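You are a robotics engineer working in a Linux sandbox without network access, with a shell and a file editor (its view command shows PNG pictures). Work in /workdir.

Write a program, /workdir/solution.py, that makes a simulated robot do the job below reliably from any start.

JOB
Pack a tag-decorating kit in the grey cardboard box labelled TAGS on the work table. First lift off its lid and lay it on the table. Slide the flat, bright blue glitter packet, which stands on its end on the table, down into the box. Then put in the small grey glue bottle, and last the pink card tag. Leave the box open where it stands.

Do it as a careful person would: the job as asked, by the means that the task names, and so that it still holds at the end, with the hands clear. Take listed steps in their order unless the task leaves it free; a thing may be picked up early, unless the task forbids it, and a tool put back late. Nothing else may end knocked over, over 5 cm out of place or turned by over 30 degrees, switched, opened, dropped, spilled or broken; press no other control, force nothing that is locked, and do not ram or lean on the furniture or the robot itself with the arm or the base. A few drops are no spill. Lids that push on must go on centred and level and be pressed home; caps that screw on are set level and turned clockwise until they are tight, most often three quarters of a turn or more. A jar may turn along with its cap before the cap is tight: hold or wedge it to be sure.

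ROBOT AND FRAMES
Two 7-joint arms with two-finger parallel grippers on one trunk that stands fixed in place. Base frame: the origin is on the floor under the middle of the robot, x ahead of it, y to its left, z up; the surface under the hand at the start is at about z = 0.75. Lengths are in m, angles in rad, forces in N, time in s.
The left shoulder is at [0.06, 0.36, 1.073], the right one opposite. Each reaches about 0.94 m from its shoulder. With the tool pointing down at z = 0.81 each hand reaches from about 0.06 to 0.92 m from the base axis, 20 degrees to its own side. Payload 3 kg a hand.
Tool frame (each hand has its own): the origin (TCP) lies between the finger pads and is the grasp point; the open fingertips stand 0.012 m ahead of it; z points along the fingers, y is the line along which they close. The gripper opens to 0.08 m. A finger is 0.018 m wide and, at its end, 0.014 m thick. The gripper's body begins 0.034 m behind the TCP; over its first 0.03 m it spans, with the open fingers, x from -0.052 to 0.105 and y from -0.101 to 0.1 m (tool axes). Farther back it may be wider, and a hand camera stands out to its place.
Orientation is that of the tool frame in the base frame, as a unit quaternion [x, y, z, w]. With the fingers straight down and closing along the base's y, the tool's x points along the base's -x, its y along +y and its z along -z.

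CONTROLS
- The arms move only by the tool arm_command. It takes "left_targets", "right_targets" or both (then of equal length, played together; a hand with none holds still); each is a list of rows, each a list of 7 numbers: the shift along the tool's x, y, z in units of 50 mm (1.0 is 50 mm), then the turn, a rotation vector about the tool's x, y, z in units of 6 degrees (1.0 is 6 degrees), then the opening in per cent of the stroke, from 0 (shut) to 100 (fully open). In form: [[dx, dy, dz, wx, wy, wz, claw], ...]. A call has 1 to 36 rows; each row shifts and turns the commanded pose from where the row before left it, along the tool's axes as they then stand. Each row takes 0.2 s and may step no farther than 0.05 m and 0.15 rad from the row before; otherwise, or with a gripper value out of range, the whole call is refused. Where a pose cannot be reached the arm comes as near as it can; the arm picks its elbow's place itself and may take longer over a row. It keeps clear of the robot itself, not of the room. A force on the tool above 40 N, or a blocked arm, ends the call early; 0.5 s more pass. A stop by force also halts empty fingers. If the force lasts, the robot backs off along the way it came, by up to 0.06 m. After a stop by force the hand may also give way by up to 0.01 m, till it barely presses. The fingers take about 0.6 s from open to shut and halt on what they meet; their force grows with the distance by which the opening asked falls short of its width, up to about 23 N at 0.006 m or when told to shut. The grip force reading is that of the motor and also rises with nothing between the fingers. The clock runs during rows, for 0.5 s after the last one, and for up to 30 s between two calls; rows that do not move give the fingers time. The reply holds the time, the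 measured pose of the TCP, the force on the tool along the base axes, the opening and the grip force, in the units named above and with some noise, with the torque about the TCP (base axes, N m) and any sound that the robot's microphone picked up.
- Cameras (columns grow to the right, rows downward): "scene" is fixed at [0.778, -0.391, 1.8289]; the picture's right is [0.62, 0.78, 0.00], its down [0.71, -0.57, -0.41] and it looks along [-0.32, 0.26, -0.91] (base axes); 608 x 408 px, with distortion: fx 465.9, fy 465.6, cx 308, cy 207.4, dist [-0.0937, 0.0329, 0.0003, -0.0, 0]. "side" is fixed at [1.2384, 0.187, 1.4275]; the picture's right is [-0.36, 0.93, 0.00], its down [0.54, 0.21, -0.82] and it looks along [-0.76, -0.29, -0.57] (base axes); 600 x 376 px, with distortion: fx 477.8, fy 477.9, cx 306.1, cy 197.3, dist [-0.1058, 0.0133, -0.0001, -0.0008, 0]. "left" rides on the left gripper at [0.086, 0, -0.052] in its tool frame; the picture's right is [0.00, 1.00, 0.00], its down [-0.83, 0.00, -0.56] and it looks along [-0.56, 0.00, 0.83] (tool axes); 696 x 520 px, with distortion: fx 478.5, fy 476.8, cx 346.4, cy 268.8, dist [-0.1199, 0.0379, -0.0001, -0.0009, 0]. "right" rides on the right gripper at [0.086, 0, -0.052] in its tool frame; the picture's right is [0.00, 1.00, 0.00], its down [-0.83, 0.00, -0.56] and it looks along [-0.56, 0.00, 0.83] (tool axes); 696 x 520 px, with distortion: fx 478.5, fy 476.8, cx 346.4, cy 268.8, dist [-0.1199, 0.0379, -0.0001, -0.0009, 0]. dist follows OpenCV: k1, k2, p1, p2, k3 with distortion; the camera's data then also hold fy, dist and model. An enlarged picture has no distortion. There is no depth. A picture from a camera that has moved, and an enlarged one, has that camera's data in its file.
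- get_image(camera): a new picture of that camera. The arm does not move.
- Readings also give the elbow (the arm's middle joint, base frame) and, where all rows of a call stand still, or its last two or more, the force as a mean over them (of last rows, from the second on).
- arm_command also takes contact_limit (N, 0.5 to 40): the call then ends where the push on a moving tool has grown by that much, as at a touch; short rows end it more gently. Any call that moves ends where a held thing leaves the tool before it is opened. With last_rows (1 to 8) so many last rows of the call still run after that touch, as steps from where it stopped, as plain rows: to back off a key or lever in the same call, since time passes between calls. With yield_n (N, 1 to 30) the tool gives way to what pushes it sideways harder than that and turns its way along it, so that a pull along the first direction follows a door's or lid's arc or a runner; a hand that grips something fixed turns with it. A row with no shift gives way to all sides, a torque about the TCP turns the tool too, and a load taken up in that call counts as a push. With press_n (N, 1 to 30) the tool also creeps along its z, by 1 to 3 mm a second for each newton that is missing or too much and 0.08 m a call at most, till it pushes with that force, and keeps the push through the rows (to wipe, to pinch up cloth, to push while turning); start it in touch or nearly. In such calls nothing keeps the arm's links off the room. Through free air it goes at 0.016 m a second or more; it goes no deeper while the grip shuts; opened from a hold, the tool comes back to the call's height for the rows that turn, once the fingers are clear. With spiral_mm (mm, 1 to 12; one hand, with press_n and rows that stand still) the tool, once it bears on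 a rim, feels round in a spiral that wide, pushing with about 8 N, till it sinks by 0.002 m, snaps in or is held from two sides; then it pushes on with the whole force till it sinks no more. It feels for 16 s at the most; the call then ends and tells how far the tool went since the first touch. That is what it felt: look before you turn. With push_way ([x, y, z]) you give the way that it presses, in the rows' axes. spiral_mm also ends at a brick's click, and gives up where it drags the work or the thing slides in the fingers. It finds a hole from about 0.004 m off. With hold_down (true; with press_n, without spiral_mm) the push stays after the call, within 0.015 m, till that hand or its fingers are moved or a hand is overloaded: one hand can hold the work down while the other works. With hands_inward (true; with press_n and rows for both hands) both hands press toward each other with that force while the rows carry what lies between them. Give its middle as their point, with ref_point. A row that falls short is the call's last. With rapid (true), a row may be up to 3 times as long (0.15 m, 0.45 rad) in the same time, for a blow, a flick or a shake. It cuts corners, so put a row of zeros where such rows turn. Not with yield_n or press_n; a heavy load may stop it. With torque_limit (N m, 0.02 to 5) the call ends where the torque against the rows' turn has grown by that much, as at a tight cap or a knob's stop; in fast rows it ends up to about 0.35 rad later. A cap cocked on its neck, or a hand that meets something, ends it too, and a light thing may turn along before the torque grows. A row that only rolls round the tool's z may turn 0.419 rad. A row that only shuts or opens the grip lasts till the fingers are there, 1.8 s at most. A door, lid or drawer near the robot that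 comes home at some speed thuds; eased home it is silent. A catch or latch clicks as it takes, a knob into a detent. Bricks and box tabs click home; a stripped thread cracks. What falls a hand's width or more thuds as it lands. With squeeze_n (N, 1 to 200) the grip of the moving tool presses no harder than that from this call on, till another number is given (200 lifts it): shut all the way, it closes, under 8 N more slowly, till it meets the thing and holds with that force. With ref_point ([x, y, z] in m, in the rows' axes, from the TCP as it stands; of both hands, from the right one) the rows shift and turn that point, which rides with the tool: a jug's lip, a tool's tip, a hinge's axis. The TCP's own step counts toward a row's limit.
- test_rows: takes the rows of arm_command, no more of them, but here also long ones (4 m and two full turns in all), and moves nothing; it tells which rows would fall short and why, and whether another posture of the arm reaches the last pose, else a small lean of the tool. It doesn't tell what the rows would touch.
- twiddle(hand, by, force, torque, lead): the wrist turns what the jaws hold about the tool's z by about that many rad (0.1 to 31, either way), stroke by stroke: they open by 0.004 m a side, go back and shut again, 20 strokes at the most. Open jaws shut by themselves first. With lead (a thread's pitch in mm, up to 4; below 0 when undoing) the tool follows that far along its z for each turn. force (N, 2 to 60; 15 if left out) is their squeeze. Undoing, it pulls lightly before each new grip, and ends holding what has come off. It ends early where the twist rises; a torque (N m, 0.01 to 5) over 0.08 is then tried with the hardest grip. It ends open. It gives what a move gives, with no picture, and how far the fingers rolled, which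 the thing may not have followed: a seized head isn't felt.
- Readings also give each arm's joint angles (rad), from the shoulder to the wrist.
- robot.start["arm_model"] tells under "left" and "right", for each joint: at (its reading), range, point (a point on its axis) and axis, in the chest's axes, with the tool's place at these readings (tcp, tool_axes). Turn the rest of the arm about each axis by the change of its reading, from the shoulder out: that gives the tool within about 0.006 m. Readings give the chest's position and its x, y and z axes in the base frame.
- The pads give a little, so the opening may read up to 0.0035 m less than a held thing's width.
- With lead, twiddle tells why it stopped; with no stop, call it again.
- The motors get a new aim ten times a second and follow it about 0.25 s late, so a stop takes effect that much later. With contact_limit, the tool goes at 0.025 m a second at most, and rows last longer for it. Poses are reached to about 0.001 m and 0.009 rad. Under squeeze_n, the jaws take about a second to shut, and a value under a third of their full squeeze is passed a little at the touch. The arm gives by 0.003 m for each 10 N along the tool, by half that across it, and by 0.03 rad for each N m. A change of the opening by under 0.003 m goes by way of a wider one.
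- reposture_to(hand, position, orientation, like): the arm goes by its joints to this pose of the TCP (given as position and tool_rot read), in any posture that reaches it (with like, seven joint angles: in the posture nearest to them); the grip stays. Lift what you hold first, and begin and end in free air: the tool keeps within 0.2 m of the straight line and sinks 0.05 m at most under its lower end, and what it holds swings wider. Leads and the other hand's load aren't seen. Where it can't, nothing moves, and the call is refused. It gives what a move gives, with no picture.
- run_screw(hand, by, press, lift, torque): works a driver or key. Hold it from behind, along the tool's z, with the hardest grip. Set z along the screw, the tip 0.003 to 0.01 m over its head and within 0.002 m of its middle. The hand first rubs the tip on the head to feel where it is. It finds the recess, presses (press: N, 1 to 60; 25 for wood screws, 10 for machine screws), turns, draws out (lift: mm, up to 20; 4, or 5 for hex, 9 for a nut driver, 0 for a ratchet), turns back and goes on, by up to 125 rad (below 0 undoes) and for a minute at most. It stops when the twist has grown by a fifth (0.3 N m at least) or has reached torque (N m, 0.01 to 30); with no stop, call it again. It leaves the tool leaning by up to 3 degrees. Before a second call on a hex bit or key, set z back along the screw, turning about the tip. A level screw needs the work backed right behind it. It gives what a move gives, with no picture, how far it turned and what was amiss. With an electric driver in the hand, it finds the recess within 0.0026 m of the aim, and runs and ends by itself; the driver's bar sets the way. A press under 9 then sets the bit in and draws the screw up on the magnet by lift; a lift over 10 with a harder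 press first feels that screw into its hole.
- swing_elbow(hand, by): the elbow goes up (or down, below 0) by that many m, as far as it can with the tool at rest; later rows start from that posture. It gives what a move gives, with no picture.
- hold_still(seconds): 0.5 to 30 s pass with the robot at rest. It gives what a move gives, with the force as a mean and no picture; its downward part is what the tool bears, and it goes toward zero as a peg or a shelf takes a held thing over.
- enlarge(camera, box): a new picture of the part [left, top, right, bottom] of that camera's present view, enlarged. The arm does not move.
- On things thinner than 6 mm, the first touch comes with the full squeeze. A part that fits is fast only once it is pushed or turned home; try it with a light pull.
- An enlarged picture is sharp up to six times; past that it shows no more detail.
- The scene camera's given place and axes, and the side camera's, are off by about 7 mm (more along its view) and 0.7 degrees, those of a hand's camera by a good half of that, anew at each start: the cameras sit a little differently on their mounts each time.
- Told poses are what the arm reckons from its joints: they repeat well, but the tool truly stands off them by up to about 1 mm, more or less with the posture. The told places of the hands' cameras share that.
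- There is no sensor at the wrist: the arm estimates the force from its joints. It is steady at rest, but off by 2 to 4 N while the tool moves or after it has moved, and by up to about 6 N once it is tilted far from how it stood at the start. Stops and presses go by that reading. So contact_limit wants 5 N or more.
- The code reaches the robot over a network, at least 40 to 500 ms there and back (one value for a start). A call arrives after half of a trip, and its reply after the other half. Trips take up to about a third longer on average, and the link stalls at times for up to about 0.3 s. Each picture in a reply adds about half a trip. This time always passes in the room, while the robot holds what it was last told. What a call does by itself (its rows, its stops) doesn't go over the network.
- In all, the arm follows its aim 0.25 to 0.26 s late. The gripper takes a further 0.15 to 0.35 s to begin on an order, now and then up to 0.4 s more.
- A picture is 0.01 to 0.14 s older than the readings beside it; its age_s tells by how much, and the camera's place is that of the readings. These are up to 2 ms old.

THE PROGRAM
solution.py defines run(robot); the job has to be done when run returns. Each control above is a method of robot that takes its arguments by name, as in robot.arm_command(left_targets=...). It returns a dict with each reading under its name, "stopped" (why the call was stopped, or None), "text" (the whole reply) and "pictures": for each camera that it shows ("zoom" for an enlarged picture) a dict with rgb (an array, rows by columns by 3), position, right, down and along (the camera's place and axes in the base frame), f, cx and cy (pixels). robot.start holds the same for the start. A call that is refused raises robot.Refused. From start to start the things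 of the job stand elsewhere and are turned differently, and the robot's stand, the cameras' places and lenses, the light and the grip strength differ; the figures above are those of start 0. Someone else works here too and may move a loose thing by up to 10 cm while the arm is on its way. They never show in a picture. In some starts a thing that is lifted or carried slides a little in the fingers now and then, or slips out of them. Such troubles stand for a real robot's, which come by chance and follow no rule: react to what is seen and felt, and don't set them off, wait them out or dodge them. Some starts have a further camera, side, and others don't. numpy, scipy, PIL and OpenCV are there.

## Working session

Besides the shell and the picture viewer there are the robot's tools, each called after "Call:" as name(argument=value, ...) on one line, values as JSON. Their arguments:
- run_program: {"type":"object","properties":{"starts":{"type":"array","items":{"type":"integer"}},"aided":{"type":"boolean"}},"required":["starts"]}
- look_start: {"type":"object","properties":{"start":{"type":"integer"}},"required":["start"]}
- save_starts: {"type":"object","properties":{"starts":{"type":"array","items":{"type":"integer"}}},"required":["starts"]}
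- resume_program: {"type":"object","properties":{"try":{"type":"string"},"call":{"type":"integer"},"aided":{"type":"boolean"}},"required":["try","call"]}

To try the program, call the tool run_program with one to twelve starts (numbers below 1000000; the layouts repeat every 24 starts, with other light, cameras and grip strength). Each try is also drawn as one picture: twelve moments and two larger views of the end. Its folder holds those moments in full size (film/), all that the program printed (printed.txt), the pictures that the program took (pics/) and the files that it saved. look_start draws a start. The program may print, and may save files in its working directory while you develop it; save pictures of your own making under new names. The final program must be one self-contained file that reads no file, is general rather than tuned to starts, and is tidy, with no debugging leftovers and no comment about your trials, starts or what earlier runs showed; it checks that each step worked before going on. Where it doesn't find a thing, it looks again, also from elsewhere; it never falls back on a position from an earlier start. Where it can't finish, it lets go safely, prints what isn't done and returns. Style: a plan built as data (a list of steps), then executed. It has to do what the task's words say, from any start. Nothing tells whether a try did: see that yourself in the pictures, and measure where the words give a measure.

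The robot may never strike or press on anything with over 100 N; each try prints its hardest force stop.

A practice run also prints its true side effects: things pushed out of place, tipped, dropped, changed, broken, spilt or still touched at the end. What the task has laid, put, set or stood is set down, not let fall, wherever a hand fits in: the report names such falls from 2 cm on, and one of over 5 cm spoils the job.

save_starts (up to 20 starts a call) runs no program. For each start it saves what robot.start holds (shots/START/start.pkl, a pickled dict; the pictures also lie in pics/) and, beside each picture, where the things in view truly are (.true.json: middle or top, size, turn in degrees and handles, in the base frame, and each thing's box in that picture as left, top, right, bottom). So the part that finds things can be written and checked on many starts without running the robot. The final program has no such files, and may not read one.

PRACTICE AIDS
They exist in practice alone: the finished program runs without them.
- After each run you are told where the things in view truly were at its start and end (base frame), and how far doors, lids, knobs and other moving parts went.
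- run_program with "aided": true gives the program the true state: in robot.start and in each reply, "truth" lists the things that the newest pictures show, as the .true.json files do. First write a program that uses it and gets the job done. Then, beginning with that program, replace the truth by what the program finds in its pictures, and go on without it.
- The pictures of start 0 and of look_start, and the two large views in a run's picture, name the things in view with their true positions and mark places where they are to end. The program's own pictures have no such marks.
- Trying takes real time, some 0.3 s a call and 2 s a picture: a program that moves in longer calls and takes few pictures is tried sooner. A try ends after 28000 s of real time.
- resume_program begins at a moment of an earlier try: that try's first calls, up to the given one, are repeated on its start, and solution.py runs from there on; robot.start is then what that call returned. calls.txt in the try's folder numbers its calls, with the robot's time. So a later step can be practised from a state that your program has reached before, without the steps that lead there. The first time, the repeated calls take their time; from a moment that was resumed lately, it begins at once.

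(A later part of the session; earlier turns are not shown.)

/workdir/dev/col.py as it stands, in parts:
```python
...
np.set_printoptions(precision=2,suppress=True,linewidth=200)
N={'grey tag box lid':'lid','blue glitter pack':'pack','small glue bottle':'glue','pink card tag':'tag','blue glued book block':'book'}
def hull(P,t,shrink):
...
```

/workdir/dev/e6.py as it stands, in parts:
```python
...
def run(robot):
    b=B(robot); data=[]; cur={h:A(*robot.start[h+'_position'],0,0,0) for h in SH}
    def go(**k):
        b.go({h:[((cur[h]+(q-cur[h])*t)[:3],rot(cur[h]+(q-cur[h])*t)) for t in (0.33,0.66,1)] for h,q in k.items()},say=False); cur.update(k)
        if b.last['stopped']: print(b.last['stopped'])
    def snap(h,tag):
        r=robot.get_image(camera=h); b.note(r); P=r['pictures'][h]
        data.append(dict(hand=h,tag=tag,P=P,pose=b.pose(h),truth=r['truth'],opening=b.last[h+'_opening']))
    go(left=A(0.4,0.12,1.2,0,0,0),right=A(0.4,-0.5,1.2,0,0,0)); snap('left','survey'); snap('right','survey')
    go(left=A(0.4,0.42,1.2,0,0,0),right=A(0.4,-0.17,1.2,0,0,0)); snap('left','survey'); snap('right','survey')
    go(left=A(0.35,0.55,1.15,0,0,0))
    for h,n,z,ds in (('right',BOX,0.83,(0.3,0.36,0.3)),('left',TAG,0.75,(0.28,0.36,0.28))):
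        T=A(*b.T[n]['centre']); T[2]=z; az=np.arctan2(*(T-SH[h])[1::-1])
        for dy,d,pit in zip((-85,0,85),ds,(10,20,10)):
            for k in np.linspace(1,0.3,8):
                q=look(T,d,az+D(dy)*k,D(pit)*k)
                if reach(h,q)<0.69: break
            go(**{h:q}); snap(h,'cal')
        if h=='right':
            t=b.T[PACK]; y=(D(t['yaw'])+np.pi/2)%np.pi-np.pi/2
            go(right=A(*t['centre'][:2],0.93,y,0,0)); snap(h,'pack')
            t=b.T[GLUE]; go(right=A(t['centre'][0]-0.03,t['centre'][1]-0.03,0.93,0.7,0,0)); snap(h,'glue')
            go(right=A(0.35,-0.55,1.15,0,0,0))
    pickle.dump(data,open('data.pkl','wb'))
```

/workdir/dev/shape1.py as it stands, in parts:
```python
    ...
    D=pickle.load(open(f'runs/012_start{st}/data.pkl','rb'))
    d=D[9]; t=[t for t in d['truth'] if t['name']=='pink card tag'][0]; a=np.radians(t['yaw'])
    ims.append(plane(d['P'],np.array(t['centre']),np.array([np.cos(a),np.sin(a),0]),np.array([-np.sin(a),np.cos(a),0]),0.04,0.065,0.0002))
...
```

View /workdir/pics/a.png

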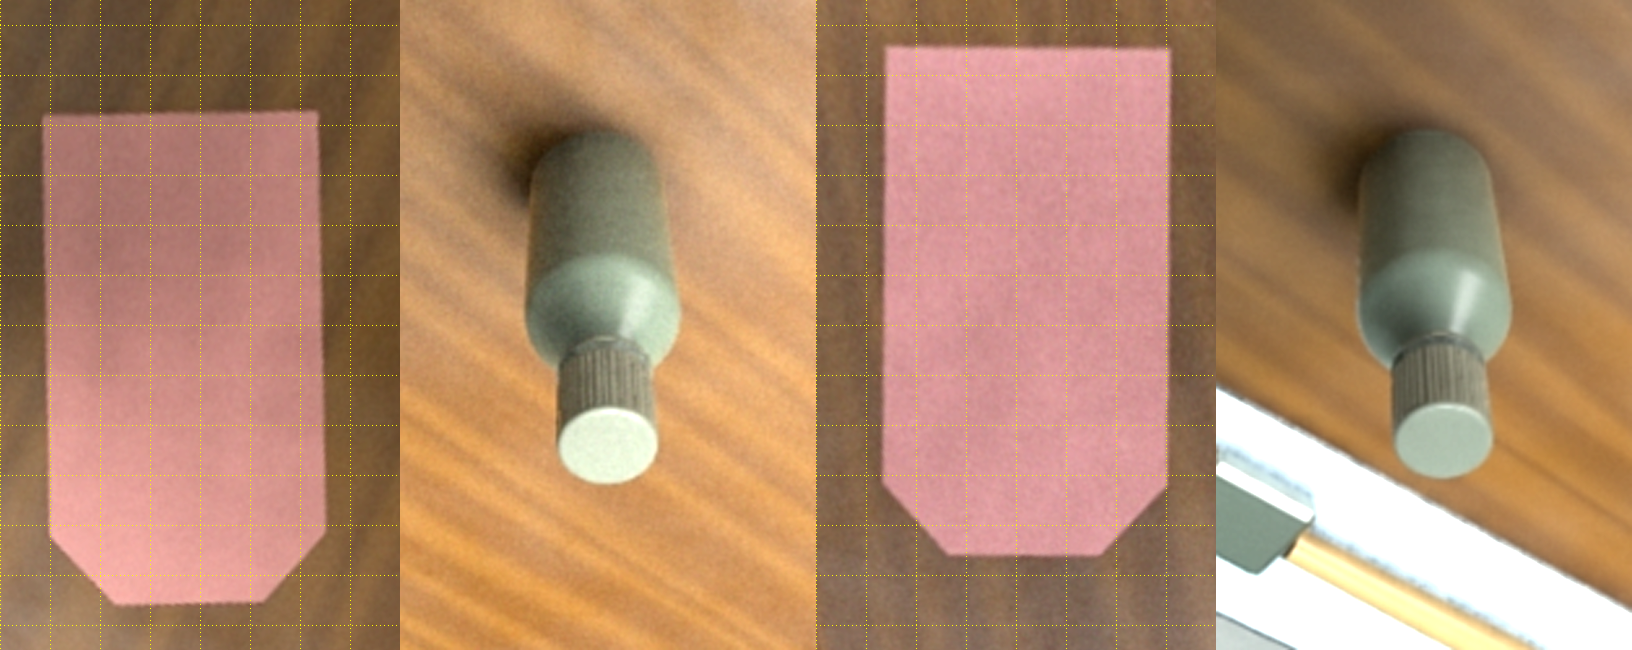

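```bash
mkdir -p /workdir/src && cd /workdir && cat > src/a_vision.py <<'E'
"""Pack a tag-decorating kit: lid off, then glitter packet, glue bottle and card tag into the box."""
import itertools
from dataclasses import dataclass
from typing import Callable

import cv2
import numpy as np
from scipy.ndimage import uniform_filter1d
from scipy.optimize import least_squares
from scipy.spatial.transform import Rotation

TABLE = 0.75
UP = np.array([0.0, 0.0, 1.0])
HANDS = ("left", "right")
DEG = np.pi / 180


# ---------------------------------------------------------------- geometry

def vec(*values):
    return np.array(values, float)


def heading(angle):
    return vec(np.cos(angle), np.sin(angle), 0)


def wrap(angle, period=2 * np.pi):
    return (angle + period / 2) % period - period / 2


def ramp(value, zero, one):
    return np.clip((value - zero) / (one - zero), 0, 1)


def frame(position=(0, 0, 0), turn=(0, 0, 0)):
    """A rigid transform from a position and a rotation vector or matrix."""
    result = np.eye(4)
    result[:3, :3] = turn if np.ndim(turn) == 2 else cv2.Rodrigues(np.array(turn, float))[0]
    result[:3, 3] = position
    return result


def inverse(pose):
    return frame(-pose[:3, :3].T @ pose[:3, 3], pose[:3, :3].T)


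def apply(pose, points):
    return np.asarray(points) @ pose[:3, :3].T + pose[:3, 3]


def shifted(pose, shift):
    return frame(shift) @ pose


def place(pose):
    return pose[:3, 3].copy()


def bearing(direction):
    return np.arctan2(direction[1], direction[0])


def apart(a, b):
    return np.linalg.norm(a[:3, 3] - b[:3, 3])


# ---------------------------------------------------------------- the things

def cuboid(half, middle=(0, 0, 0)):
    return np.array(list(itertools.product((-1, 1), repeat=3))) * half + middle


def rounded(half, radius):
    ways = np.array([w for w in itertools.product((0, 1), repeat=3) if any(w)], float)
    corner = np.array(half) - radius + radius * ways / np.linalg.norm(ways, axis=1)[:, None]
    return (cuboid(1.0)[:, None] * corner).reshape(-1, 3)


def lathe(*rings):
    angles = np.linspace(0, 2 * np.pi, 24, endpoint=False)
    return np.array([radius * heading(a) + height * UP for radius, height in rings for a in angles])


def turns(count, span, tip=(0, 0, 0)):
    return [frame(turn=UP * span * k / count) @ frame(turn=tip) for k in range(count)]


@dataclass(frozen=True, eq=False)
class Shape:
    """A thing as convex parts about its middle, with its colour and the ways it can rest."""
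    name: str
    colour: str
    half: np.ndarray
    parts: list
    rests: list

    def resting(self, spot, rest):
        height = np.abs(rest[2, :3]) @ self.half
        return frame([spot[0], spot[1], TABLE + height], rest[:3, :3])


def make_shapes():
    box, lid = vec(0.0755, 0.041, 0.07), vec(0.08, 0.0455, 0.011)
    packet, bottle, tag = vec(0.0355, 0.02, 0.0555), vec(0.014, 0.014, 0.0425), vec(0.05, 0.028, 0.0004)
    card = [[x, side * y, z] for x, y in ((-0.05, 0.028), (0.036, 0.028), (0.05, 0.015))
            for side in (-1, 1) for z in (-tag[2], tag[2])]
    on_side, on_edge = (np.pi / 2, 0, 0), (0, np.pi / 2, 0)
    return (
        Shape("shut box", "grey", vec(*lid[:2], box[2]), [cuboid(box), cuboid(lid, LID_SEAT)], turns(12, np.pi)),
        Shape("box", "grey", box, [cuboid(box)], turns(12, np.pi)),
        Shape("lid", "grey", lid, [cuboid(lid)], turns(12, np.pi)),
        Shape("glitter packet", "blue", packet, [rounded(packet, 0.004)],
              turns(12, np.pi) + turns(12, np.pi, on_side) + turns(12, np.pi, on_edge)),
        Shape("glue bottle", "olive", bottle,
              [lathe((0.012, -0.0425), (0.014, -0.039), (0.014, 0.011), (0.007, 0.024)),
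               lathe((0.008, 0.0255), (0.008, 0.0425))],
              turns(1, 0) + turns(24, 2 * np.pi, on_side)),
        Shape("card tag", "pink", tag, [np.array(card)], turns(24, 2 * np.pi)),
    )


LID_SEAT = vec(0, 0, 0.062)
SHUT_BOX, BOX, LID, PACKET, BOTTLE, TAG = make_shapes()


# ---------------------------------------------------------------- pictures

def off_wood(red, blue):
    """How far a hue lies off the table's wood: above zero toward pink, below toward green and grey."""
    return red + 0.4 * blue - 0.125


COLOURS = {
    "wood": lambda red, blue, light: ramp(abs(off_wood(red, blue)), 0.13, 0.09) * ramp(blue, -0.03, -0.08),
    "blue": lambda red, blue, light: ramp(blue - red, 0.4, 0.55) * ramp(blue, 0.1, 0.16),
    "grey": lambda red, blue, light: (ramp(blue - red - 0.2 * ramp(light, 4.0, 5.0), -0.08, 0.02)
                                      * ramp(blue - red, 0.55, 0.42) * ramp(blue, -0.1, -0.03)),
    "olive": lambda red, blue, light: (ramp(off_wood(red, blue), -0.07, -0.13) * ramp(blue, -0.02, -0.07)
                                       * ramp(red, -0.26, -0.18)),
    "pink": lambda red, blue, light: (ramp(off_wood(red, blue), 0.02, 0.08) * ramp(abs(blue), 0.17, 0.11)
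                                      * ramp(red, 0.54, 0.46)),
}


class Camera:
    """What is learnt about a hand's camera: how it sits off its told place, and its colour cast."""

    def __init__(self):
        self.mount = np.zeros(6)
        self.cast = 0.0


class View:
    """One picture of a hand's camera, with the parts of it that are hidden by something nearer."""

    def __init__(self, picture, camera):
        self.camera = camera
        axes = np.column_stack([picture[key] for key in ("right", "down", "along")])
        self.told = frame(picture["position"], Rotation.from_matrix(axes).as_matrix())
        self.focus = vec(picture["f"], picture.get("fy", picture["f"]))
        self.middle = vec(picture["cx"], picture["cy"])
        self.lens = np.array(picture.get("dist", np.zeros(5)), float)
        self.rgb = cv2.GaussianBlur(np.asarray(picture["rgb"], np.float32), (0, 0), 0.8)
        self.open = np.ones(self.rgb.shape[:2], np.float32)
        self.maps = {}

    @property
    def eye(self):
        return self.told @ frame(self.camera.mount[:3], self.camera.mount[3:])

    def rays(self, points):
        local = apply(inverse(self.eye), points)
        return np.clip(local[..., :2] / np.maximum(local[..., 2:], 0.005), -8, 8)

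    def project(self, points):
        ray = self.rays(points)
        k1, k2, p1, p2, k3 = self.lens
        square = (ray ** 2).sum(-1, keepdims=True)
        skew = 2 * ray * (ray @ vec(p2, p1))[..., None] + square * vec(p2, p1)
        bent = ray * (1 + square * (k1 + square * (k2 + square * k3))) + skew
        return np.clip(self.middle + self.focus * bent, -9000, 9000)

    def ground(self, pixel, height):
        """The point at this height that a pixel looks at."""
        bent = (np.array(pixel, float) - self.middle) / self.focus
        ray = cv2.undistortPoints(bent.reshape(1, 1, 2), np.eye(3), self.lens).ravel()
        way = self.eye[:3, :3] @ vec(*ray, 1)
        return place(self.eye) + way * (height - self.eye[2, 3]) / min(way[2], -0.05)

    def hues(self):
        logs = np.log(cv2.GaussianBlur(self.rgb, (0, 0), 0.9) + 4)
        red, blue = logs[..., 0] - logs[..., 1], logs[..., 2] - logs[..., 1]
        return red - self.camera.cast, blue + 0.7 * self.camera.cast, logs.mean(2)

    def colour(self, name):
        if name not in self.maps:
            self.maps[name] = COLOURS[name](*self.hues()).astype(np.float32)
        return self.maps[name]

    def cover(self, points):
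        """The mask of a convex body."""
        ring = points[cv2.convexHull(self.rays(points).astype(np.float32), returnPoints=False).ravel()]
        line = np.linspace(ring, np.roll(ring, -1, 0), 8, axis=1).reshape(-1, 3)
        return cv2.fillPoly(np.zeros_like(self.open), [self.project(line).round().astype(np.int32)], 1) > 0

    def hide(self, points):
        self.open[self.cover(points)] = 0


def sample(image, pixels):
    pixels = pixels.astype(np.float32)
    return cv2.remap(image, pixels[..., 0], pixels[..., 1], cv2.INTER_LINEAR)


def outline(view, shape, pose, count=140):
    """Points of the shape's silhouette (in its own frame) and their outward normals in the picture."""
    rings = []
    for part in shape.parts:
        rays = view.rays(apply(pose, part)).astype(np.float32)
        order = cv2.convexHull(rays, returnPoints=False).ravel()
        order = np.append(order, order[0])
        along = np.append(0, np.cumsum(np.linalg.norm(np.diff(rays[order], axis=0), axis=1)))
        rings.append((part[order], rays[order], along))
    step = sum(along[-1] for _, _, along in rings) / count + 1e-9
    points, ahead = [], []
    for index, (corners, _, along) in enumerate(rings):
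        at = np.arange(step / 2, along[-1], step)
        here, there = (np.column_stack([np.interp(s, along, c) for c in corners.T]) for s in (at, at + step / 20))
        keep = np.ones(len(at), bool)
        for _, rays, _ in rings[:index] + rings[index + 1:]:
            side, to = np.diff(rays, axis=0), view.rays(apply(pose, here))[:, None] - rays[:-1]
            keep &= (side[:, 0] * to[..., 1] - side[:, 1] * to[..., 0] < 0).any(1)
        points.append(here[keep])
        ahead.append(there[keep])
    points, ahead = np.vstack(points), np.vstack(ahead)
    pixels = view.project(apply(pose, points))
    tangent = view.project(apply(pose, ahead)) - pixels
    normals = tangent[:, ::-1] * (1, -1) / (np.linalg.norm(tangent, axis=1)[:, None] + 1e-9)
    return points, pixels, normals


def edges(view, shape, pose, reach):
    """For each silhouette point, the edge nearby with the shape's colour on its inner side only."""
    points, pixels, normals = outline(view, shape, pose)
    if not len(points):
        return points, pixels, normals, np.zeros(0, bool), np.zeros(0, bool)
    steps = np.arange(-reach - 5, reach + 5.1, 0.5)
    line = pixels[:, None] + steps[:, None] * normals[:, None]
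    rgb = sample(view.rgb, line)
    slope = np.roll(rgb, -1, 1) - np.roll(rgb, 1, 1)
    slope = np.linalg.norm(slope - 0.6 * slope.mean(2, keepdims=True), axis=2)
    own = uniform_filter1d(sample(view.colour(shape.colour), line), 5, axis=1)
    free = uniform_filter1d(sample(view.open, line), 15, axis=1) > 0.99
    gate = (np.roll(own, 6, 1) - np.roll(own, -6, 1)) * free * (abs(steps) <= reach)
    before, after = np.roll(slope, 1, 1), np.roll(slope, -1, 1)
    score = np.sqrt(slope) * gate * (slope >= before) * (slope > after) / (1 + (steps / reach) ** 2)
    best = (np.arange(len(points)), score.argmax(1))
    fine = 0.25 * (after - before)[best] / np.maximum((2 * slope - before - after)[best], 1e-6)
    found = (score[best] > 0) & (gate[best] > 0.3)
    marks = pixels + normals * (steps[best[1]] + np.clip(fine, -0.25, 0.25))[:, None]
    return points, marks, normals, found, free[:, len(steps) // 2]


ON_TABLE = vec(0.05, 0.05, 1e-5, 1e-5, 1e-5, 0.5)
MOUNT_ERROR = vec(0.004, 0.004, 0.006, 0.007, 0.007, 0.007)


@dataclass
class Sighting:
    pose: np.ndarray
    match: float
    seen: float

    @property
    def good(self):
        return self.match > 0.55 and self.seen > 0.4

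    @property
    def merit(self):
        return self.match * min(self.seen + 0.2, 1)


def fit(views, shape, pose, play=ON_TABLE, pivot=None, camera=None, reaches=(12, 8, 5, 3, 3)):
    """Lay the shape's silhouette on the edges in the views.

    play is how far the pose may shift and turn in the pivot's frame. With a camera, its mount is fitted too.
    """
    pivot = frame(place(pose)) if pivot is None else pivot
    local = inverse(pivot) @ pose
    scale = play if camera is None else np.append(play, MOUNT_ERROR)
    state = np.zeros(6) if camera is None else np.append(np.zeros(6), camera.mount / MOUNT_ERROR)

    def settle(state):
        change = state * scale
        if camera is not None:
            camera.mount = change[6:]
        return pivot @ frame(change[:3], change[3:6]) @ local

    def misses(state, marks):
        pose = settle(state)
        return [((view.project(apply(pose, points)) - pixels) * normals).sum(1)
                for view, (points, pixels, normals, _, _) in zip(views, marks)]

    def cost(state, marks, soft):
        gaps = np.concatenate([gap[mark[3]] for gap, mark in zip(misses(state, marks), marks)])
        return np.append(0.5 * gaps / (1 + (gaps / soft) ** 2) ** 0.35, state)

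    for reach in reaches:
        marks = [edges(view, shape, settle(state), reach) for view in views]
        state = least_squares(cost, state, args=(marks, reach / 3), x_scale="jac", max_nfev=8).x
    hit = np.concatenate([mark[3] & (abs(gap) < 2) for gap, mark in zip(misses(state, marks), marks)])
    free = np.concatenate([mark[4] for mark in marks])
    return Sighting(settle(state), (hit & free).sum() / max(free.sum(), 1), free.sum() / max(len(free), 1))


def slide(view, shape, pose, field):
    """Move a resting pose to where its outline best encloses the colour; gives a score and that pose."""
    _, pixels, normals = outline(view, shape, pose, 60)
    if len(pixels) < 10:
        return -1, pose
    middle = view.project(place(pose))
    size = np.median(np.linalg.norm(pixels - middle, axis=1))
    shifts = np.stack(np.meshgrid(*[np.linspace(-0.6, 0.6, 17) * size] * 2), -1).reshape(-1, 1, 2)
    margin = normals * max(3, 0.08 * size)
    inner, outer, core = (sample(field, shifts + p).mean(1) for p in
                          (pixels - margin, pixels + margin, (pixels + middle) / 2))
    score = inner - outer + 0.5 * core
    return score.max(), frame(view.ground(middle + shifts[score.argmax(), 0], pose[2, 3]), pose[:3, :3])


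def search(view, shape):
    """Sightings of the shape resting on the table anywhere in the view, the best first."""
    colour = view.colour(shape.colour)
    field = cv2.GaussianBlur((colour - 0.5) * view.open, (0, 0), 1.5)
    mask = cv2.morphologyEx(np.uint8(field > 0.05), cv2.MORPH_OPEN, np.ones((5, 5), np.uint8))
    _, _, stats, middles = cv2.connectedComponentsWithStats(mask)
    face = 4 * np.prod(np.sort(shape.half)[1:])
    guesses = []
    for area, pixel in zip(stats[1:, cv2.CC_STAT_AREA], middles[1:]):
        spot = view.ground(pixel, TABLE + shape.half[2])
        share = area * (np.linalg.norm(spot - place(view.eye)) / view.focus[0]) ** 2 / face
        if 0.12 < share < 6:
            for rest in shape.rests:
                pose = shape.resting(spot, rest)
                guesses.append(slide(view, shape, frame(view.ground(pixel, pose[2, 3]), pose[:3, :3]), field))
    guesses = sorted(guesses, key=lambda guess: -guess[0])[:6]
    sightings = [fit([view], shape, slide(view, shape, pose, field)[1]) for score, pose in guesses if score > 0.25]
    return sorted(sightings, key=lambda sighting: -sighting.merit)


def learn_cast(camera, views):
    """Set the camera's colour cast so that the table's wood has its usual hue."""
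    for _ in range(2):
        red, blue, _ = (np.concatenate([h[::4, ::4].ravel() for h in hue]) for hue in zip(*(v.hues() for v in views)))
        brown = (blue < -0.2) & (blue > -0.55) & (abs(off_wood(red, blue)) < 0.2)
        if brown.any():
            camera.cast += float(np.median(off_wood(red, blue)[brown])) / 0.72
    for view in views:
        view.maps.clear()


def finger_bodies(opening, margin=0.0):
    """The corners of the two fingers in the tool frame."""
    section = [(x * (0.0105 + margin), opening / 2 + y, z) for x in (-1, 1) for y, z in
               ((-margin, 0.012 + margin), (0.015 + margin, 0.012 + margin), (0.027 + margin, -0.02),
                (0.027 + margin, -0.036), (-margin, -0.036))]
    return [np.array(section) * (1, side, 1) for side in (-1, 1)]
E
cat > dev/tv.py <<'E'
import sys,pickle,time; sys.path.insert(0,'/workdir/src')
from a_vision import *
np.set_printoptions(precision=2,suppress=True,linewidth=200)
NM={SHUT_BOX:'grey tag box lid',PACKET:'blue glitter pack',BOTTLE:'small glue bottle',TAG:'pink card tag'}
def load(st):
    D=pickle.load(open(f'/workdir/runs/012_start{st}/data.pkl','rb')); cams={h:Camera() for h in HANDS}
    for d in D:
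        v=d['v']=View(d['P'],cams[d['hand']]); T=frame(*d['pose'])
        for f in finger_bodies(d['opening'],0.005): v.hide(apply(T,f))
    for h in HANDS: learn_cast(cams[h],[d['v'] for d in D if d['hand']==h and d['tag']=='survey'])
    tr={t['name']:t for t in D[-1]['truth']}
    return D,cams,tr
def err(s,sh,tr):
    t=tr[NM[sh]]; y=np.degrees(bearing(s.pose[:3,0]))-t['yaw']-(90 if sh is TAG else 0)
    return np.array([*(place(s.pose)[:2]-t['centre'][:2])*1000,0 if sh is BOTTLE else wrap(y,180)])
def draw(im,v,sh,pose,reach=3):
    p,m,n,f,fr=edges(v,sh,pose,reach); px=v.project(apply(pose,p))
    for a,b,c in zip(px,f,fr):
        if c: cv2.circle(im,tuple(int(x) for x in a.round()),1,(0,255,0) if b else (0,0,255),-1)
E
cat > dev/t2.py <<'E'
from tv import *
st=int(sys.argv[1]); D,cams,tr=load(st); print([c.cast for c in cams.values()])
ims=[]
for i in map(int,sys.argv[2:]):
    v=D[i]['v']; im=v.rgb[:,:,::-1]*(0.4+0.6*v.open[...,None])
    m=sum(v.colour(k)[...,None]*np.array(c) for k,c in dict(wood=(20,50,90),blue=(255,0,0),grey=(160,160,160),olive=(0,255,0),pink=(255,0,255)).items())
    ims.append(np.vstack([im,m]))
cv2.imwrite('/workdir/pics/a.png',cv2.resize(np.hstack(ims),None,fx=0.62,fy=0.62,interpolation=cv2.INTER_AREA))
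E
python3 dev/t2.py 33 0 1 6 8
```

```text
[0.018836785521772172, 0.01854835492041376][ WARN:0@1.323] global loadsave.cpp:1063 imwrite_ Unsupported depth image for selected encoder is fallbacked to CV_8U.
```

View /workdir/pics/a.png

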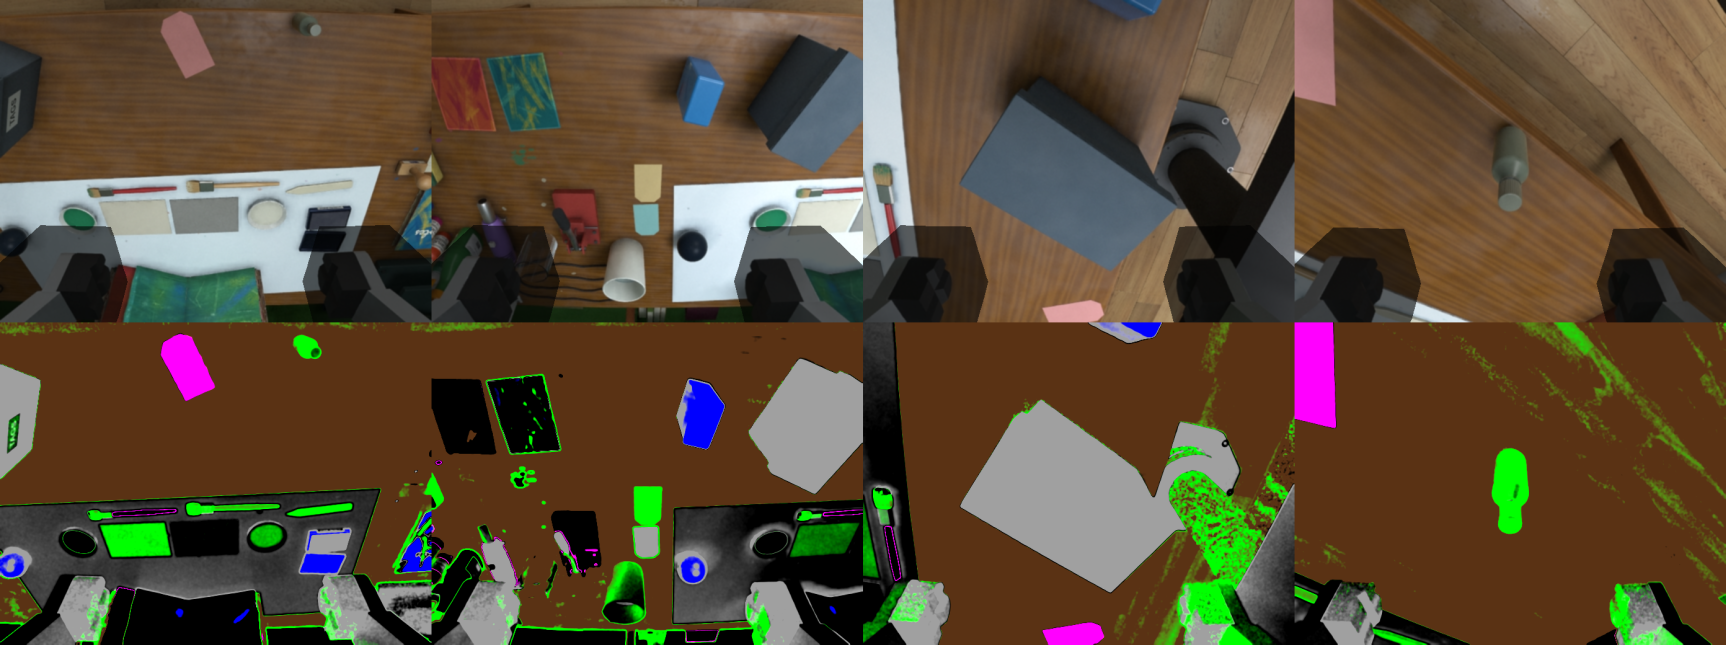

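```bash
cd /workdir && python3 - <<'E'
s=open('src/a_vision.py').read()
s=s.replace('''    own = uniform_filter1d(sample(view.colour(shape.colour), line), 5, axis=1)
''','''    own = sample(view.colour(shape.colour), line)
    if shape.colour == "blue":  # its glossy sides turn grey at a grazing view
        own = np.minimum(own + 0.6 * sample(view.colour("grey"), line), 1)
    own = uniform_filter1d(own, 5, axis=1)
''')
open('src/a_vision.py','w').write(s)
E
cat > dev/t3.py <<'E'
from tv import *
for st in map(int,sys.argv[1:]):
    D,cams,tr=load(st); print('==',st); t0=time.time()
    for sh in NM:
        L=[]
        for i,d in enumerate(D[:4]):
            for s in search(d['v'],sh): L.append((s.merit,i,s))
        L.sort(key=lambda x:-x[0]); ok=[l for l in L if np.abs(err(l[2],sh,tr)[:2]).max()<25]; bad=[l for l in L if l not in ok]
        f=lambda l:f"v{l[1]} m{l[2].match:.2f} s{l[2].seen:.2f} {err(l[2],sh,tr).round()} up{l[2].pose[2,2]:.0f}"
        print('  ',sh.name,'|',f(ok[0]) if ok else 'NONE','| false:',f(bad[0]) if bad else '')
    print('   t',round(time.time()-t0,1))
E
python3 dev/t3.py 24 25 26 27 28 29 30 31 32 33 34 35
```

```text
== 24Traceback (most recent call last):
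  File "/workdir/dev/t3.py", line 8, in <module>
    L.sort(key=lambda x:-x[0]); ok=[l for l in L if np.abs(err(l[2],sh,tr)[:2]).max()<25]; bad=[l for l in L if l not in ok]
                                                                                                                ^^^^^^^^^^^
  File "<string>", line 13, in __eq__
ValueError: The truth value of an array with more than one element is ambiguous. Use a.any() or a.all()
```

```bash
cd /workdir && sed -i 's/^@dataclass$/@dataclass(eq=False)/' src/a_vision.py && python3 dev/t3.py 24 25 26 27 28 29 30 31 32 33 34 35
```

```text
== 24
   shut box | v0 m0.99 s1.00 [-1. -4.  1.] up1 | false: 
   glitter packet | v1 m1.00 s1.00 [-1.  2.  0.] up1 | false: v2 m0.49 s1.00 [  32. 1169.   78.] up0
   glue bottle | v0 m1.00 s1.00 [-3. -4.  0.] up1 | false: v3 m0.91 s0.97 [15. 28.  0.] up0
   card tag | v0 m1.00 s1.00 [-2. -5.  1.] up1 | false: 
   t 5.6
== 25
   shut box | v0 m0.90 s0.60 [-4.  1.  0.] up1 | false: v0 m0.53 s0.67 [-41.  32. -89.] up1
   glitter packet | v1 m0.91 s1.00 [-1. -1.  1.] up1 | false: v2 m0.48 s1.00 [ 57. 858. -15.] up-0
   glue bottle | v0 m1.00 s1.00 [-4.  2.  0.] up1 | false: v3 m0.88 s0.63 [ 626. -469.    0.] up-0
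   card tag | v0 m1.00 s1.00 [-3.  2. -0.] up1 | false: v3 m1.00 s0.29 [-31. -10.  90.] up1
   t 5.4
== 26
   shut box | v0 m0.74 s0.99 [-3. -1. -0.] up1 | false: v2 m0.36 s0.48 [26.  2. 78.] up1
   glitter packet | v3 m1.00 s1.00 [ 3.  2. -0.] up1 | false: v0 m0.72 s0.76 [300. 648.  -3.] up-0
   glue bottle | v0 m1.00 s0.86 [-2.  1.  0.] up1 | false: v0 m0.90 s0.75 [  9. -28.   0.] up-0
   card tag | v0 m1.00 s1.00 [-1. -4. -0.] up1 | false: 
   t 5.8
== 27
   shut box | v3 m0.84 s1.00 [ 2. -0.  1.] up1 | false: v1 m0.63 s0.63 [ 49.   5. -90.] up1
   glitter packet | v3 m1.00 s1.00 [-0.  3. -1.] up1 | false: v2 m0.49 s1.00 [-75. 956. -11.] up-0
   glue bottle | v3 m0.96 s1.00 [ 1. -1.  0.] up1 | false: v3 m0.92 s0.59 [ 765. -298.    0.] up-0
   card tag | v0 m1.00 s1.00 [-1. -1.  0.] up1 | false: 
   t 5.7
== 28
   shut box | v3 m0.92 s1.00 [-3.  1. -0.] up1 | false: v0 m0.64 s0.61 [36.  2. 90.] up1
   glitter packet | v1 m1.00 s1.00 [-3.  1.  0.] up1 | false: v1 m0.49 s1.00 [ 11.  29. -88.] up-0
   glue bottle | v0 m0.99 s1.00 [-11.   1.   0.] up1 | false: v3 m0.73 s1.00 [229. 159.   0.] up-0
   card tag | v2 m1.00 s1.00 [-13.   2.  -1.] up1 | false: 
   t 5.4
== 29
   shut box | v0 m1.00 s1.00 [3. 1. 0.] up1 | false: v2 m0.49 s1.00 [395. 485.  73.] up1
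   glitter packet | v1 m1.00 s1.00 [-7.  1. -0.] up1 | false: v0 m0.60 s0.69 [ 29. -24. -11.] up-0
   glue bottle | v3 m0.98 s1.00 [-7.  0.  0.] up1 | false: v3 m0.90 s0.58 [ 583. -404.    0.] up-0
   card tag | v0 m1.00 s1.00 [2. 3. 0.] up1 | false: v3 m0.70 s0.38 [-24. -26. -90.] up1
   t 4.9
== 30
   shut box | v3 m1.00 s1.00 [ 3.  0. -1.] up1 | false: v3 m0.21 s1.00 [28.  1. 31.] up1
   glitter packet | v3 m1.00 s1.00 [ 1. -1. -1.] up1 | false: v0 m0.77 s0.69 [415. 573.  44.] up-0
   glue bottle | v0 m1.00 s1.00 [ 2. -0.  0.] up1 | false: v3 m0.86 s0.53 [ 737. -578.    0.] up-0
   card tag | v0 m1.00 s1.00 [ 2. -0. -1.] up1 | false: 
   t 5.1
== 31
   shut box | v3 m1.00 s1.00 [ 4.  3. -0.] up1 | false: v1 m0.68 s0.46 [-42.  -5.  90.] up1
   glitter packet | v3 m1.00 s0.74 [3. 0. 1.] up1 | false: v2 m0.51 s1.00 [ -97. 1039.  -53.] up-0
   glue bottle | v0 m1.00 s1.00 [5. 2. 0.] up1 | false: v3 m1.00 s1.00 [24. 28.  0.] up0
   card tag | v0 m1.00 s1.00 [ 8.  3. -1.] up1 | false: 
   t 4.6
== 32
   shut box | v3 m0.97 s0.81 [ 2. -1. -0.] up1 | false: v2 m0.64 s0.48 [-48.  29.  89.] up1
   glitter packet | v1 m1.00 s1.00 [ 1. -1.  0.] up1 | false: v2 m0.49 s1.00 [  82. 1215.   81.] up0
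   glue bottle | v0 m1.00 s1.00 [-1.  4.  0.] up1 | false: v3 m0.68 s0.81 [295. 279.   0.] up-0
   card tag | v3 m1.00 s1.00 [ 1. -1. -0.] up1 | false: 
   t 5.0
== 33
   shut box | v3 m1.00 s1.00 [-2. -5. -0.] up1 | false: v2 m0.70 s0.38 [596. 863.  25.] up1
   glitter packet | v1 m1.00 s1.00 [-1. -5. -1.] up1 | false: v2 m0.48 s1.00 [  24. 1041.  -74.] up-0
   glue bottle | v2 m1.00 s1.00 [ 1. -1.  0.] up1 | false: v0 m0.65 s0.90 [387. 335.   0.] up0
   card tag | v0 m1.00 s1.00 [ 1. -3.  0.] up1 | false: 
   t 5.3
== 34
   shut box | v3 m1.00 s1.00 [8. 2. 0.] up1 | false: v3 m0.18 s1.00 [ 34. -11.  31.] up1
   glitter packet | v3 m1.00 s1.00 [11. -2.  2.] up1 | false: v2 m0.49 s1.00 [ -95. 1009.  -86.] up-0
   glue bottle | v0 m1.00 s1.00 [1. 3. 0.] up1 | false: v3 m1.00 s1.00 [29. 25.  0.] up0
   card tag | v0 m1.00 s1.00 [ 3.  2. -0.] up1 | false: 
   t 5.5
== 35
   shut box | v1 m0.99 s1.00 [-1.  0.  0.] up1 | false: v1 m0.19 s1.00 [ 27.  20. -89.] up1
   glitter packet | v0 m0.96 s0.51 [-4. -4. -0.] up1 | false: v2 m0.49 s1.00 [-117.  854.   -4.] up-0
   glue bottle | v2 m1.00 s1.00 [-8. -0.  0.] up1 | false: v3 m0.62 s0.95 [241.  53.   0.] up-0
   card tag | v0 m1.00 s1.00 [-7.  0. -0.] up1 | false: 
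   t 5.3
```

```bash
cd /workdir && cat > dev/t4.py <<'E'
from tv import *
E={}
for st in map(int,sys.argv[1:]):
    D,cams,tr=load(st); t0=time.time(); print('==',st,end=' ')
    def truth(sh):
        t=tr[NM[sh]]; best=None
        return sh.resting(t['centre'],frame(turn=UP*np.radians(t['yaw']+(90 if sh is TAG else 0))))
    for h,sh in (('right',SHUT_BOX),('left',TAG)):
        vs=[d['v'] for d in D if d['hand']==h and d['tag']=='cal']
        s=search(vs[1],sh)[0]
        s=fit(vs,sh,s.pose,camera=cams[h],reaches=(20,12,8,5,3,3))
        print(h,f'{s.match:.2f}',err(s,sh,tr).round(1),(cams[h].mount*1000).round(1),end=' ')
        if sh is TAG: tagpose=s.pose
    print(round(time.time()-t0,1))
    out=[]
    for i,sh in ((7,PACKET),(8,BOTTLE),(3,SHUT_BOX),(0,TAG),(0,BOTTLE),(0,SHUT_BOX),(8,TAG)):
        s=fit([D[i]['v']],sh,tagpose if sh is TAG else truth(sh))
        if s.good and s.seen>0.7: out.append(f'{sh.name[-4:]}{i} {s.match:.2f}{err(s,sh,tr).round(1)}'); E.setdefault((i,sh.name),[]).append(err(s,sh,tr))
    print('    ',*out)
for k,v in E.items(): print(k,np.mean(v,0),np.std(v,0))
E
python3 dev/t4.py 24 25 26 27 28 29 30 31 32 33 34 35
```

```text
== 24 right 0.91 [-1.  -0.2  0.5] [-1.2 -1.4  0.3 -2.9 -2.7  0.6] left 1.00 [-0.9 -0.1  0.5] [ 1.  -3.8  2.2 -8.8  4.4 -0.1] 0.9
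     cket7 0.85[-1.   1.3  0. ] ttle8 0.97[-1.6 -0.7  0. ]  box3 0.99[-1.4  0.5  0.3]  tag0 1.00[-0.4 -1.   0.5] ttle0 0.99[-1.8 -1.3  0. ]  box0 0.97[ 0.5 -0.2  0.5]  tag8 0.92[-0.8 -0.9  0.5]
== 25 right 1.00 [-0.4 -0.8 -0.2] [-1.2  1.2 -6.  -2.9  2.8 -0.1] left 1.00 [-0.2 -0.3 -0.1] [-3.6  0.8  1.9 -3.3  1.1 -0.7] 0.9
     cket7 0.78[-1.8 -1.2  0.4] ttle8 0.96[-1.4 -1.3  0. ]  box3 0.90[-0.2 -0.3 -0.1]  tag0 1.00[ 0.5 -1.  -0. ] ttle0 1.00[-1.3 -1.2  0. ]
== 26 right 0.95 [ 0.5  0.4 -0.1] [-0.9 -2.4 -4.8 -2.8  0.5  0.9] left 1.00 [ 0.7  0.3 -0.5] [ 2.8 -0.6 -5.6 -5.5  5.4 -0.9] 0.9
     cket7 0.84[ 0.9  1.  -0.2] ttle8 0.88[-0.6  0.2  0. ]  box3 0.84[ 1.4  1.  -0.3]  tag0 1.00[ 0.3  1.3 -0.3] ttle0 1.00[-1.3  3.3  0. ]  box0 0.99[-0.4  1.3  0.2]
== 27 right 0.97 [-0.2 -1.3  0.4] [-1.4 -2.1 -7.4 -5.2 -1.8 -3.8] left 1.00 [-0.2 -0.5  0.4] [ 0.6 -1.1  1.5 -3.6 -0.6  0.5] 0.8
     cket7 0.86[-1.5 -1.7  0.2] ttle8 0.93[-1.  -1.9  0. ]  box3 0.97[ 0.1 -2.   0.6]  tag0 1.00[ 0.1 -0.6  0.3] ttle0 0.98[0.3 0.3 0. ]  tag8 1.00[-1.5  0.3  0.2]
== 28 right 0.88 [-0.4  0.4 -0.3] [-2.   1.6  0.8 -1.6  2.   2.4] left 1.00 [-0.5  0.1 -0.9] [  0.2   2.9  -2.4 -13.6   3.4  -0.5] 1.1
     cket7 0.79[-0.1  1.   0.4] ttle8 0.88[-1.2  0.3  0. ]  box3 0.92[ 0.1 -0.2 -0.3]  tag0 0.99[ 1.8 -0.5 -1. ] ttle0 1.00[-0.8  1.   0. ]
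== 29 right 0.92 [ 0.3 -1.2  0.5] [-4.9  1.3 -2.7 -5.4  0.1  2.2] left 1.00 [ 0.2 -0.8  0.4] [-3.2 -2.5  1.9  0.7  0.4  0.5] 1.0
     cket7 0.84[-0.6 -2.   0.1] ttle8 0.98[-1.2 -0.7  0. ]  box3 1.00[-0.1 -1.5  0.6]  tag0 1.00[-0.4 -0.8  0.4] ttle0 0.84[-1.8 -0.3  0. ]  box0 0.97[0.3 0.2 0.5]
== 30 right 0.87 [ 0.7 -0.3 -0.6] [ 0.2 -2.6  3.8 -1.9  0.  -0.4] left 0.83 [ 0.5  0.2 -0.5] [-0.9 -2.6 -0.7 -2.3  2.4 -0.1] 0.8
     cket7 0.71[-0.5 -0.9 -0.5] ttle8 0.97[ 0.4 -0.5  0. ]  box3 1.00[ 1.2 -0.3 -0.7]  tag0 1.00[ 0.3  0.1 -0.5] ttle0 1.00[-0.  -0.1  0. ]  box0 0.89[-0.6  0.2 -0. ]
== 31 right 0.88 [ 0.4  1.5 -0.3] [-0.3 -1.6  2.7  1.6 -1.9 -0.8] left 1.00 [ 0.4  0.4 -0.8] [-1.2 -3.8  0.5  1.2 -0.6  0.1] 0.8
     cket7 0.84[ 0.   1.5 -0.2] ttle8 0.87[-0.1  1.6  0. ]  box3 0.99[ 0.9  1.5 -0.5]  tag0 1.00[ 2.3  0.8 -0.8] ttle0 1.00[-0.1  0.6  0. ]  box0 0.91[-0.5  2.4 -0.1]  tag8 0.96[ 2.   3.6 -0.7]
== 32 right 0.92 [-0.4  1.4  0.3] [ 1.2 -0.8 -3.7  1.   1.6 -0.1] left 1.00 [-0.1  0.9 -0.4] [-5.3 -2.8 -3.6 -6.9  5.8 -0.5] 0.8
     cket7 0.84[-0.2  1.9  0.3] ttle8 0.85[-1.  1.  0.]  box3 0.97[0.2 2.3 0.1]  tag0 1.00[ 1.5  0.8 -0.4] ttle0 1.00[-0.7  1.4  0. ]  box0 0.95[-0.1  0.3  0.1]  tag8 0.98[ 0.5  2.9 -0.2]
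== 33 right 0.96 [ 0.2  0.2 -0.2] [ 5.  -0.3  1.1 -4.4  1.6 -2.4] left 1.00 [-0.4 -0.3  0.2] [-0.1 -1.2 -5.2 -4.5  3.7 -0.5] 1.1
     cket7 0.84[-0.2  0.3 -0.3] ttle8 0.94[-2.2  0.4  0. ]  box3 1.00[-0.  -0.1 -0.1]  tag0 1.00[ 0.2 -1.4  0.2] ttle0 0.91[-1.3 -2.4  0. ]
== 34 right 0.91 [ 0.8  0.2 -0.3] [-0.4 -6.8  0.8  0.6 -1.2  1. ] left 1.00 [ 0.6 -0.4 -0.5] [-0.9 -4.1 -5.  -6.4 -5.2  0.2] 0.9
     cket7 0.85[0.2 0.2 0.3] ttle8 0.96[0.6 0.  0. ]  box3 0.97[ 0.5  0.4 -0.4]  tag0 1.00[ 1.3 -1.  -0.4] ttle0 1.00[ 0.3 -0.7  0. ]  box0 0.94[ 1.  -0.6 -0.2]  tag8 1.00[ 0.2  1.1 -0.4]
== 35 right 0.87 [-0.6 -0.8  0.3] [ 1.2  0.   0.8  1.9 -2.3  0.1] left 1.00 [-0.5 -1.3 -0.3] [-2.4  4.6  8.7 -1.   1.5  0.1] 0.8
     cket7 0.72[-0.5 -0.8  0.7] ttle8 0.93[-1.7 -1.6  0. ]  box3 0.97[ 0.2 -2.3  0.2]  tag0 1.00[ 0.2 -1.3 -0.3] ttle0 0.98[-1.1 -1.9  0. ]  tag8 0.99[ 0.2 -1.1 -0.1]
(7, 'glitter packet') [-0.44  0.05  0.1 ] [0.7  1.27 0.33]
(8, 'glue bottle') [-0.91 -0.26  0.  ] [0.82 1.01 0.  ]
(3, 'shut box') [ 0.24 -0.11 -0.05] [0.69 1.31 0.4 ]
(0, 'card tag') [ 0.65 -0.38 -0.2 ] [0.83 0.86 0.47]
(0, 'glue bottle') [-0.8  -0.12  0.  ] [0.72 1.51 0.  ]
(0, 'shut box') [0.02 0.51 0.15] [0.55 0.94 0.24]
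(8, 'card tag') [ 0.1   0.98 -0.11] [1.08 1.77 0.39]
```

```bash
cd /workdir && cat > dev/t5.py <<'E'
from tv import *
import a_vision as V
from scipy.optimize import minimize
S=[]
for st in range(24,36):
    D,cams,tr=load(st)
    vs=[d['v'] for d in D if d['hand']=='right' and d['tag']=='cal']
    fit(vs,SHUT_BOX,search(vs[1],SHUT_BOX)[0].pose,camera=cams['right'],reaches=(20,12,8,5,3,3))
    tp=lambda sh: sh.resting(tr[NM[sh]]['centre'],frame(turn=UP*np.radians(tr[NM[sh]]['yaw'])))
    S.append((D[7]['v'],fit([D[7]['v']],PACKET,tp(PACKET)).pose,D[8]['v'],fit([D[8]['v']],BOTTLE,tp(BOTTLE)).pose))
def rms(sh,k):
    r=[]
    for s in S:
        v=s[k]; f=fit([v],sh,s[k+1],reaches=(5,4)); p,m,n,fo,fr=edges(v,sh,f.pose,5); g=((v.project(apply(f.pose,p))-m)*n).sum(1)[fo]
        r.append((np.minimum(abs(g),3).mean(),np.median(g),f.match))
    return np.mean(r,0)
for rad in (0.002,0.004,0.005,0.006,0.007):
  for hx,hy,hz in ((0.0355,0.02,0.0555),(0.035,0.02,0.055),(0.035,0.0195,0.055)):
    h=vec(hx,hy,hz); print(rad,h*1000,rms(Shape('p','blue',h,[rounded(h,rad)],[]),0))
for r0,zb,zs,zc,rc in ((0.012,-0.039,0.011,0.0255,0.008),(0.0135,-0.042,0.011,0.0255,0.008),(0.012,-0.039,0.014,0.0255,0.008),(0.012,-0.039,0.008,0.0255,0.008),(0.012,-0.039,0.011,0.0255,0.0075),(0.010,-0.037,0.011,0.0255,0.0075),(0.012,-0.039,0.011,0.023,0.0075)):
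    print(r0,zb,zs,zc,rc,rms(Shape('b','olive',BOTTLE.half,[lathe((r0,-0.0425),(0.014,zb),(0.014,zs),(0.007,0.024)),lathe((rc,zc),(rc,0.0425))],[]),2))
ims=[]
for s in S[:3]:
    for k,sh,box in((0,PACKET,(50,380,240,460)),(2,BOTTLE,(180,360,300,420))):
        v=s[k]; z=2 if k==0 else 660/180; im=cv2.resize(np.clip(v.rgb[box[0]:box[1],box[2]:box[3],::-1]*1.4,0,255).astype('u1'),None,fx=z,fy=z,interpolation=cv2.INTER_CUBIC)
        p,m,n,fo,fr=edges(v,sh,s[k+1],5)
        for a,b,f in zip(v.project(apply(s[k+1],p)),m,fo):
            cv2.circle(im,tuple(int(x) for x in ((a-(box[2],box[0])+0.5)*z)),1,(0,255,0),-1)
            if f: cv2.circle(im,tuple(int(x) for x in ((b-(box[2],box[0])+0.5)*z)),1,(0,0,255),-1)
        ims.append(im[:660])
cv2.imwrite('/workdir/pics/a.png',np.hstack(ims[:4]))
E
python3 dev/t5.py
```

```text
0.002 [35.5 20.  55.5] [0.45 0.25 0.93]
0.002 [35. 20. 55.] [ 0.55 -0.18  0.9 ]
0.002 [35.  19.5 55. ] [ 1.27 -0.89  0.67]
0.004 [35.5 20.  55.5] [ 0.99 -0.76  0.82]
0.004 [35. 20. 55.] [ 0.87 -0.69  0.78]
0.004 [35.  19.5 55. ] [ 1.18 -0.35  0.49]
0.005 [35.5 20.  55.5] [ 1.27 -0.98  0.66]
0.005 [35. 20. 55.] [ 1.29 -0.86  0.61]
0.005 [35.  19.5 55. ] [ 0.81 -0.09  0.47]
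0.006 [35.5 20.  55.5] [ 1.51 -0.75  0.5 ]
0.006 [35. 20. 55.] [ 1.51 -0.72  0.48]
0.006 [35.  19.5 55. ] [ 0.65 -0.07  0.45]
0.007 [35.5 20.  55.5] [ 1.45 -0.68  0.46]
0.007 [35. 20. 55.] [ 1.39 -0.79  0.44]
0.007 [35.  19.5 55. ] [0.54 0.01 0.44]
0.012 -0.039 0.011 0.0255 0.008 [0.7  0.16 0.95]
0.0135 -0.042 0.011 0.0255 0.008 [0.83 0.39 0.91]
0.012 -0.039 0.014 0.0255 0.008 [0.82 0.06 0.81]
0.012 -0.039 0.008 0.0255 0.008 [ 0.46 -0.03  0.96]
0.012 -0.039 0.011 0.0255 0.0075 [ 0.94 -0.02  0.88]
0.01 -0.037 0.011 0.0255 0.0075 [0.99 0.12 0.84]
0.012 -0.039 0.011 0.023 0.0075 [ 0.94 -0.02  0.88]
```

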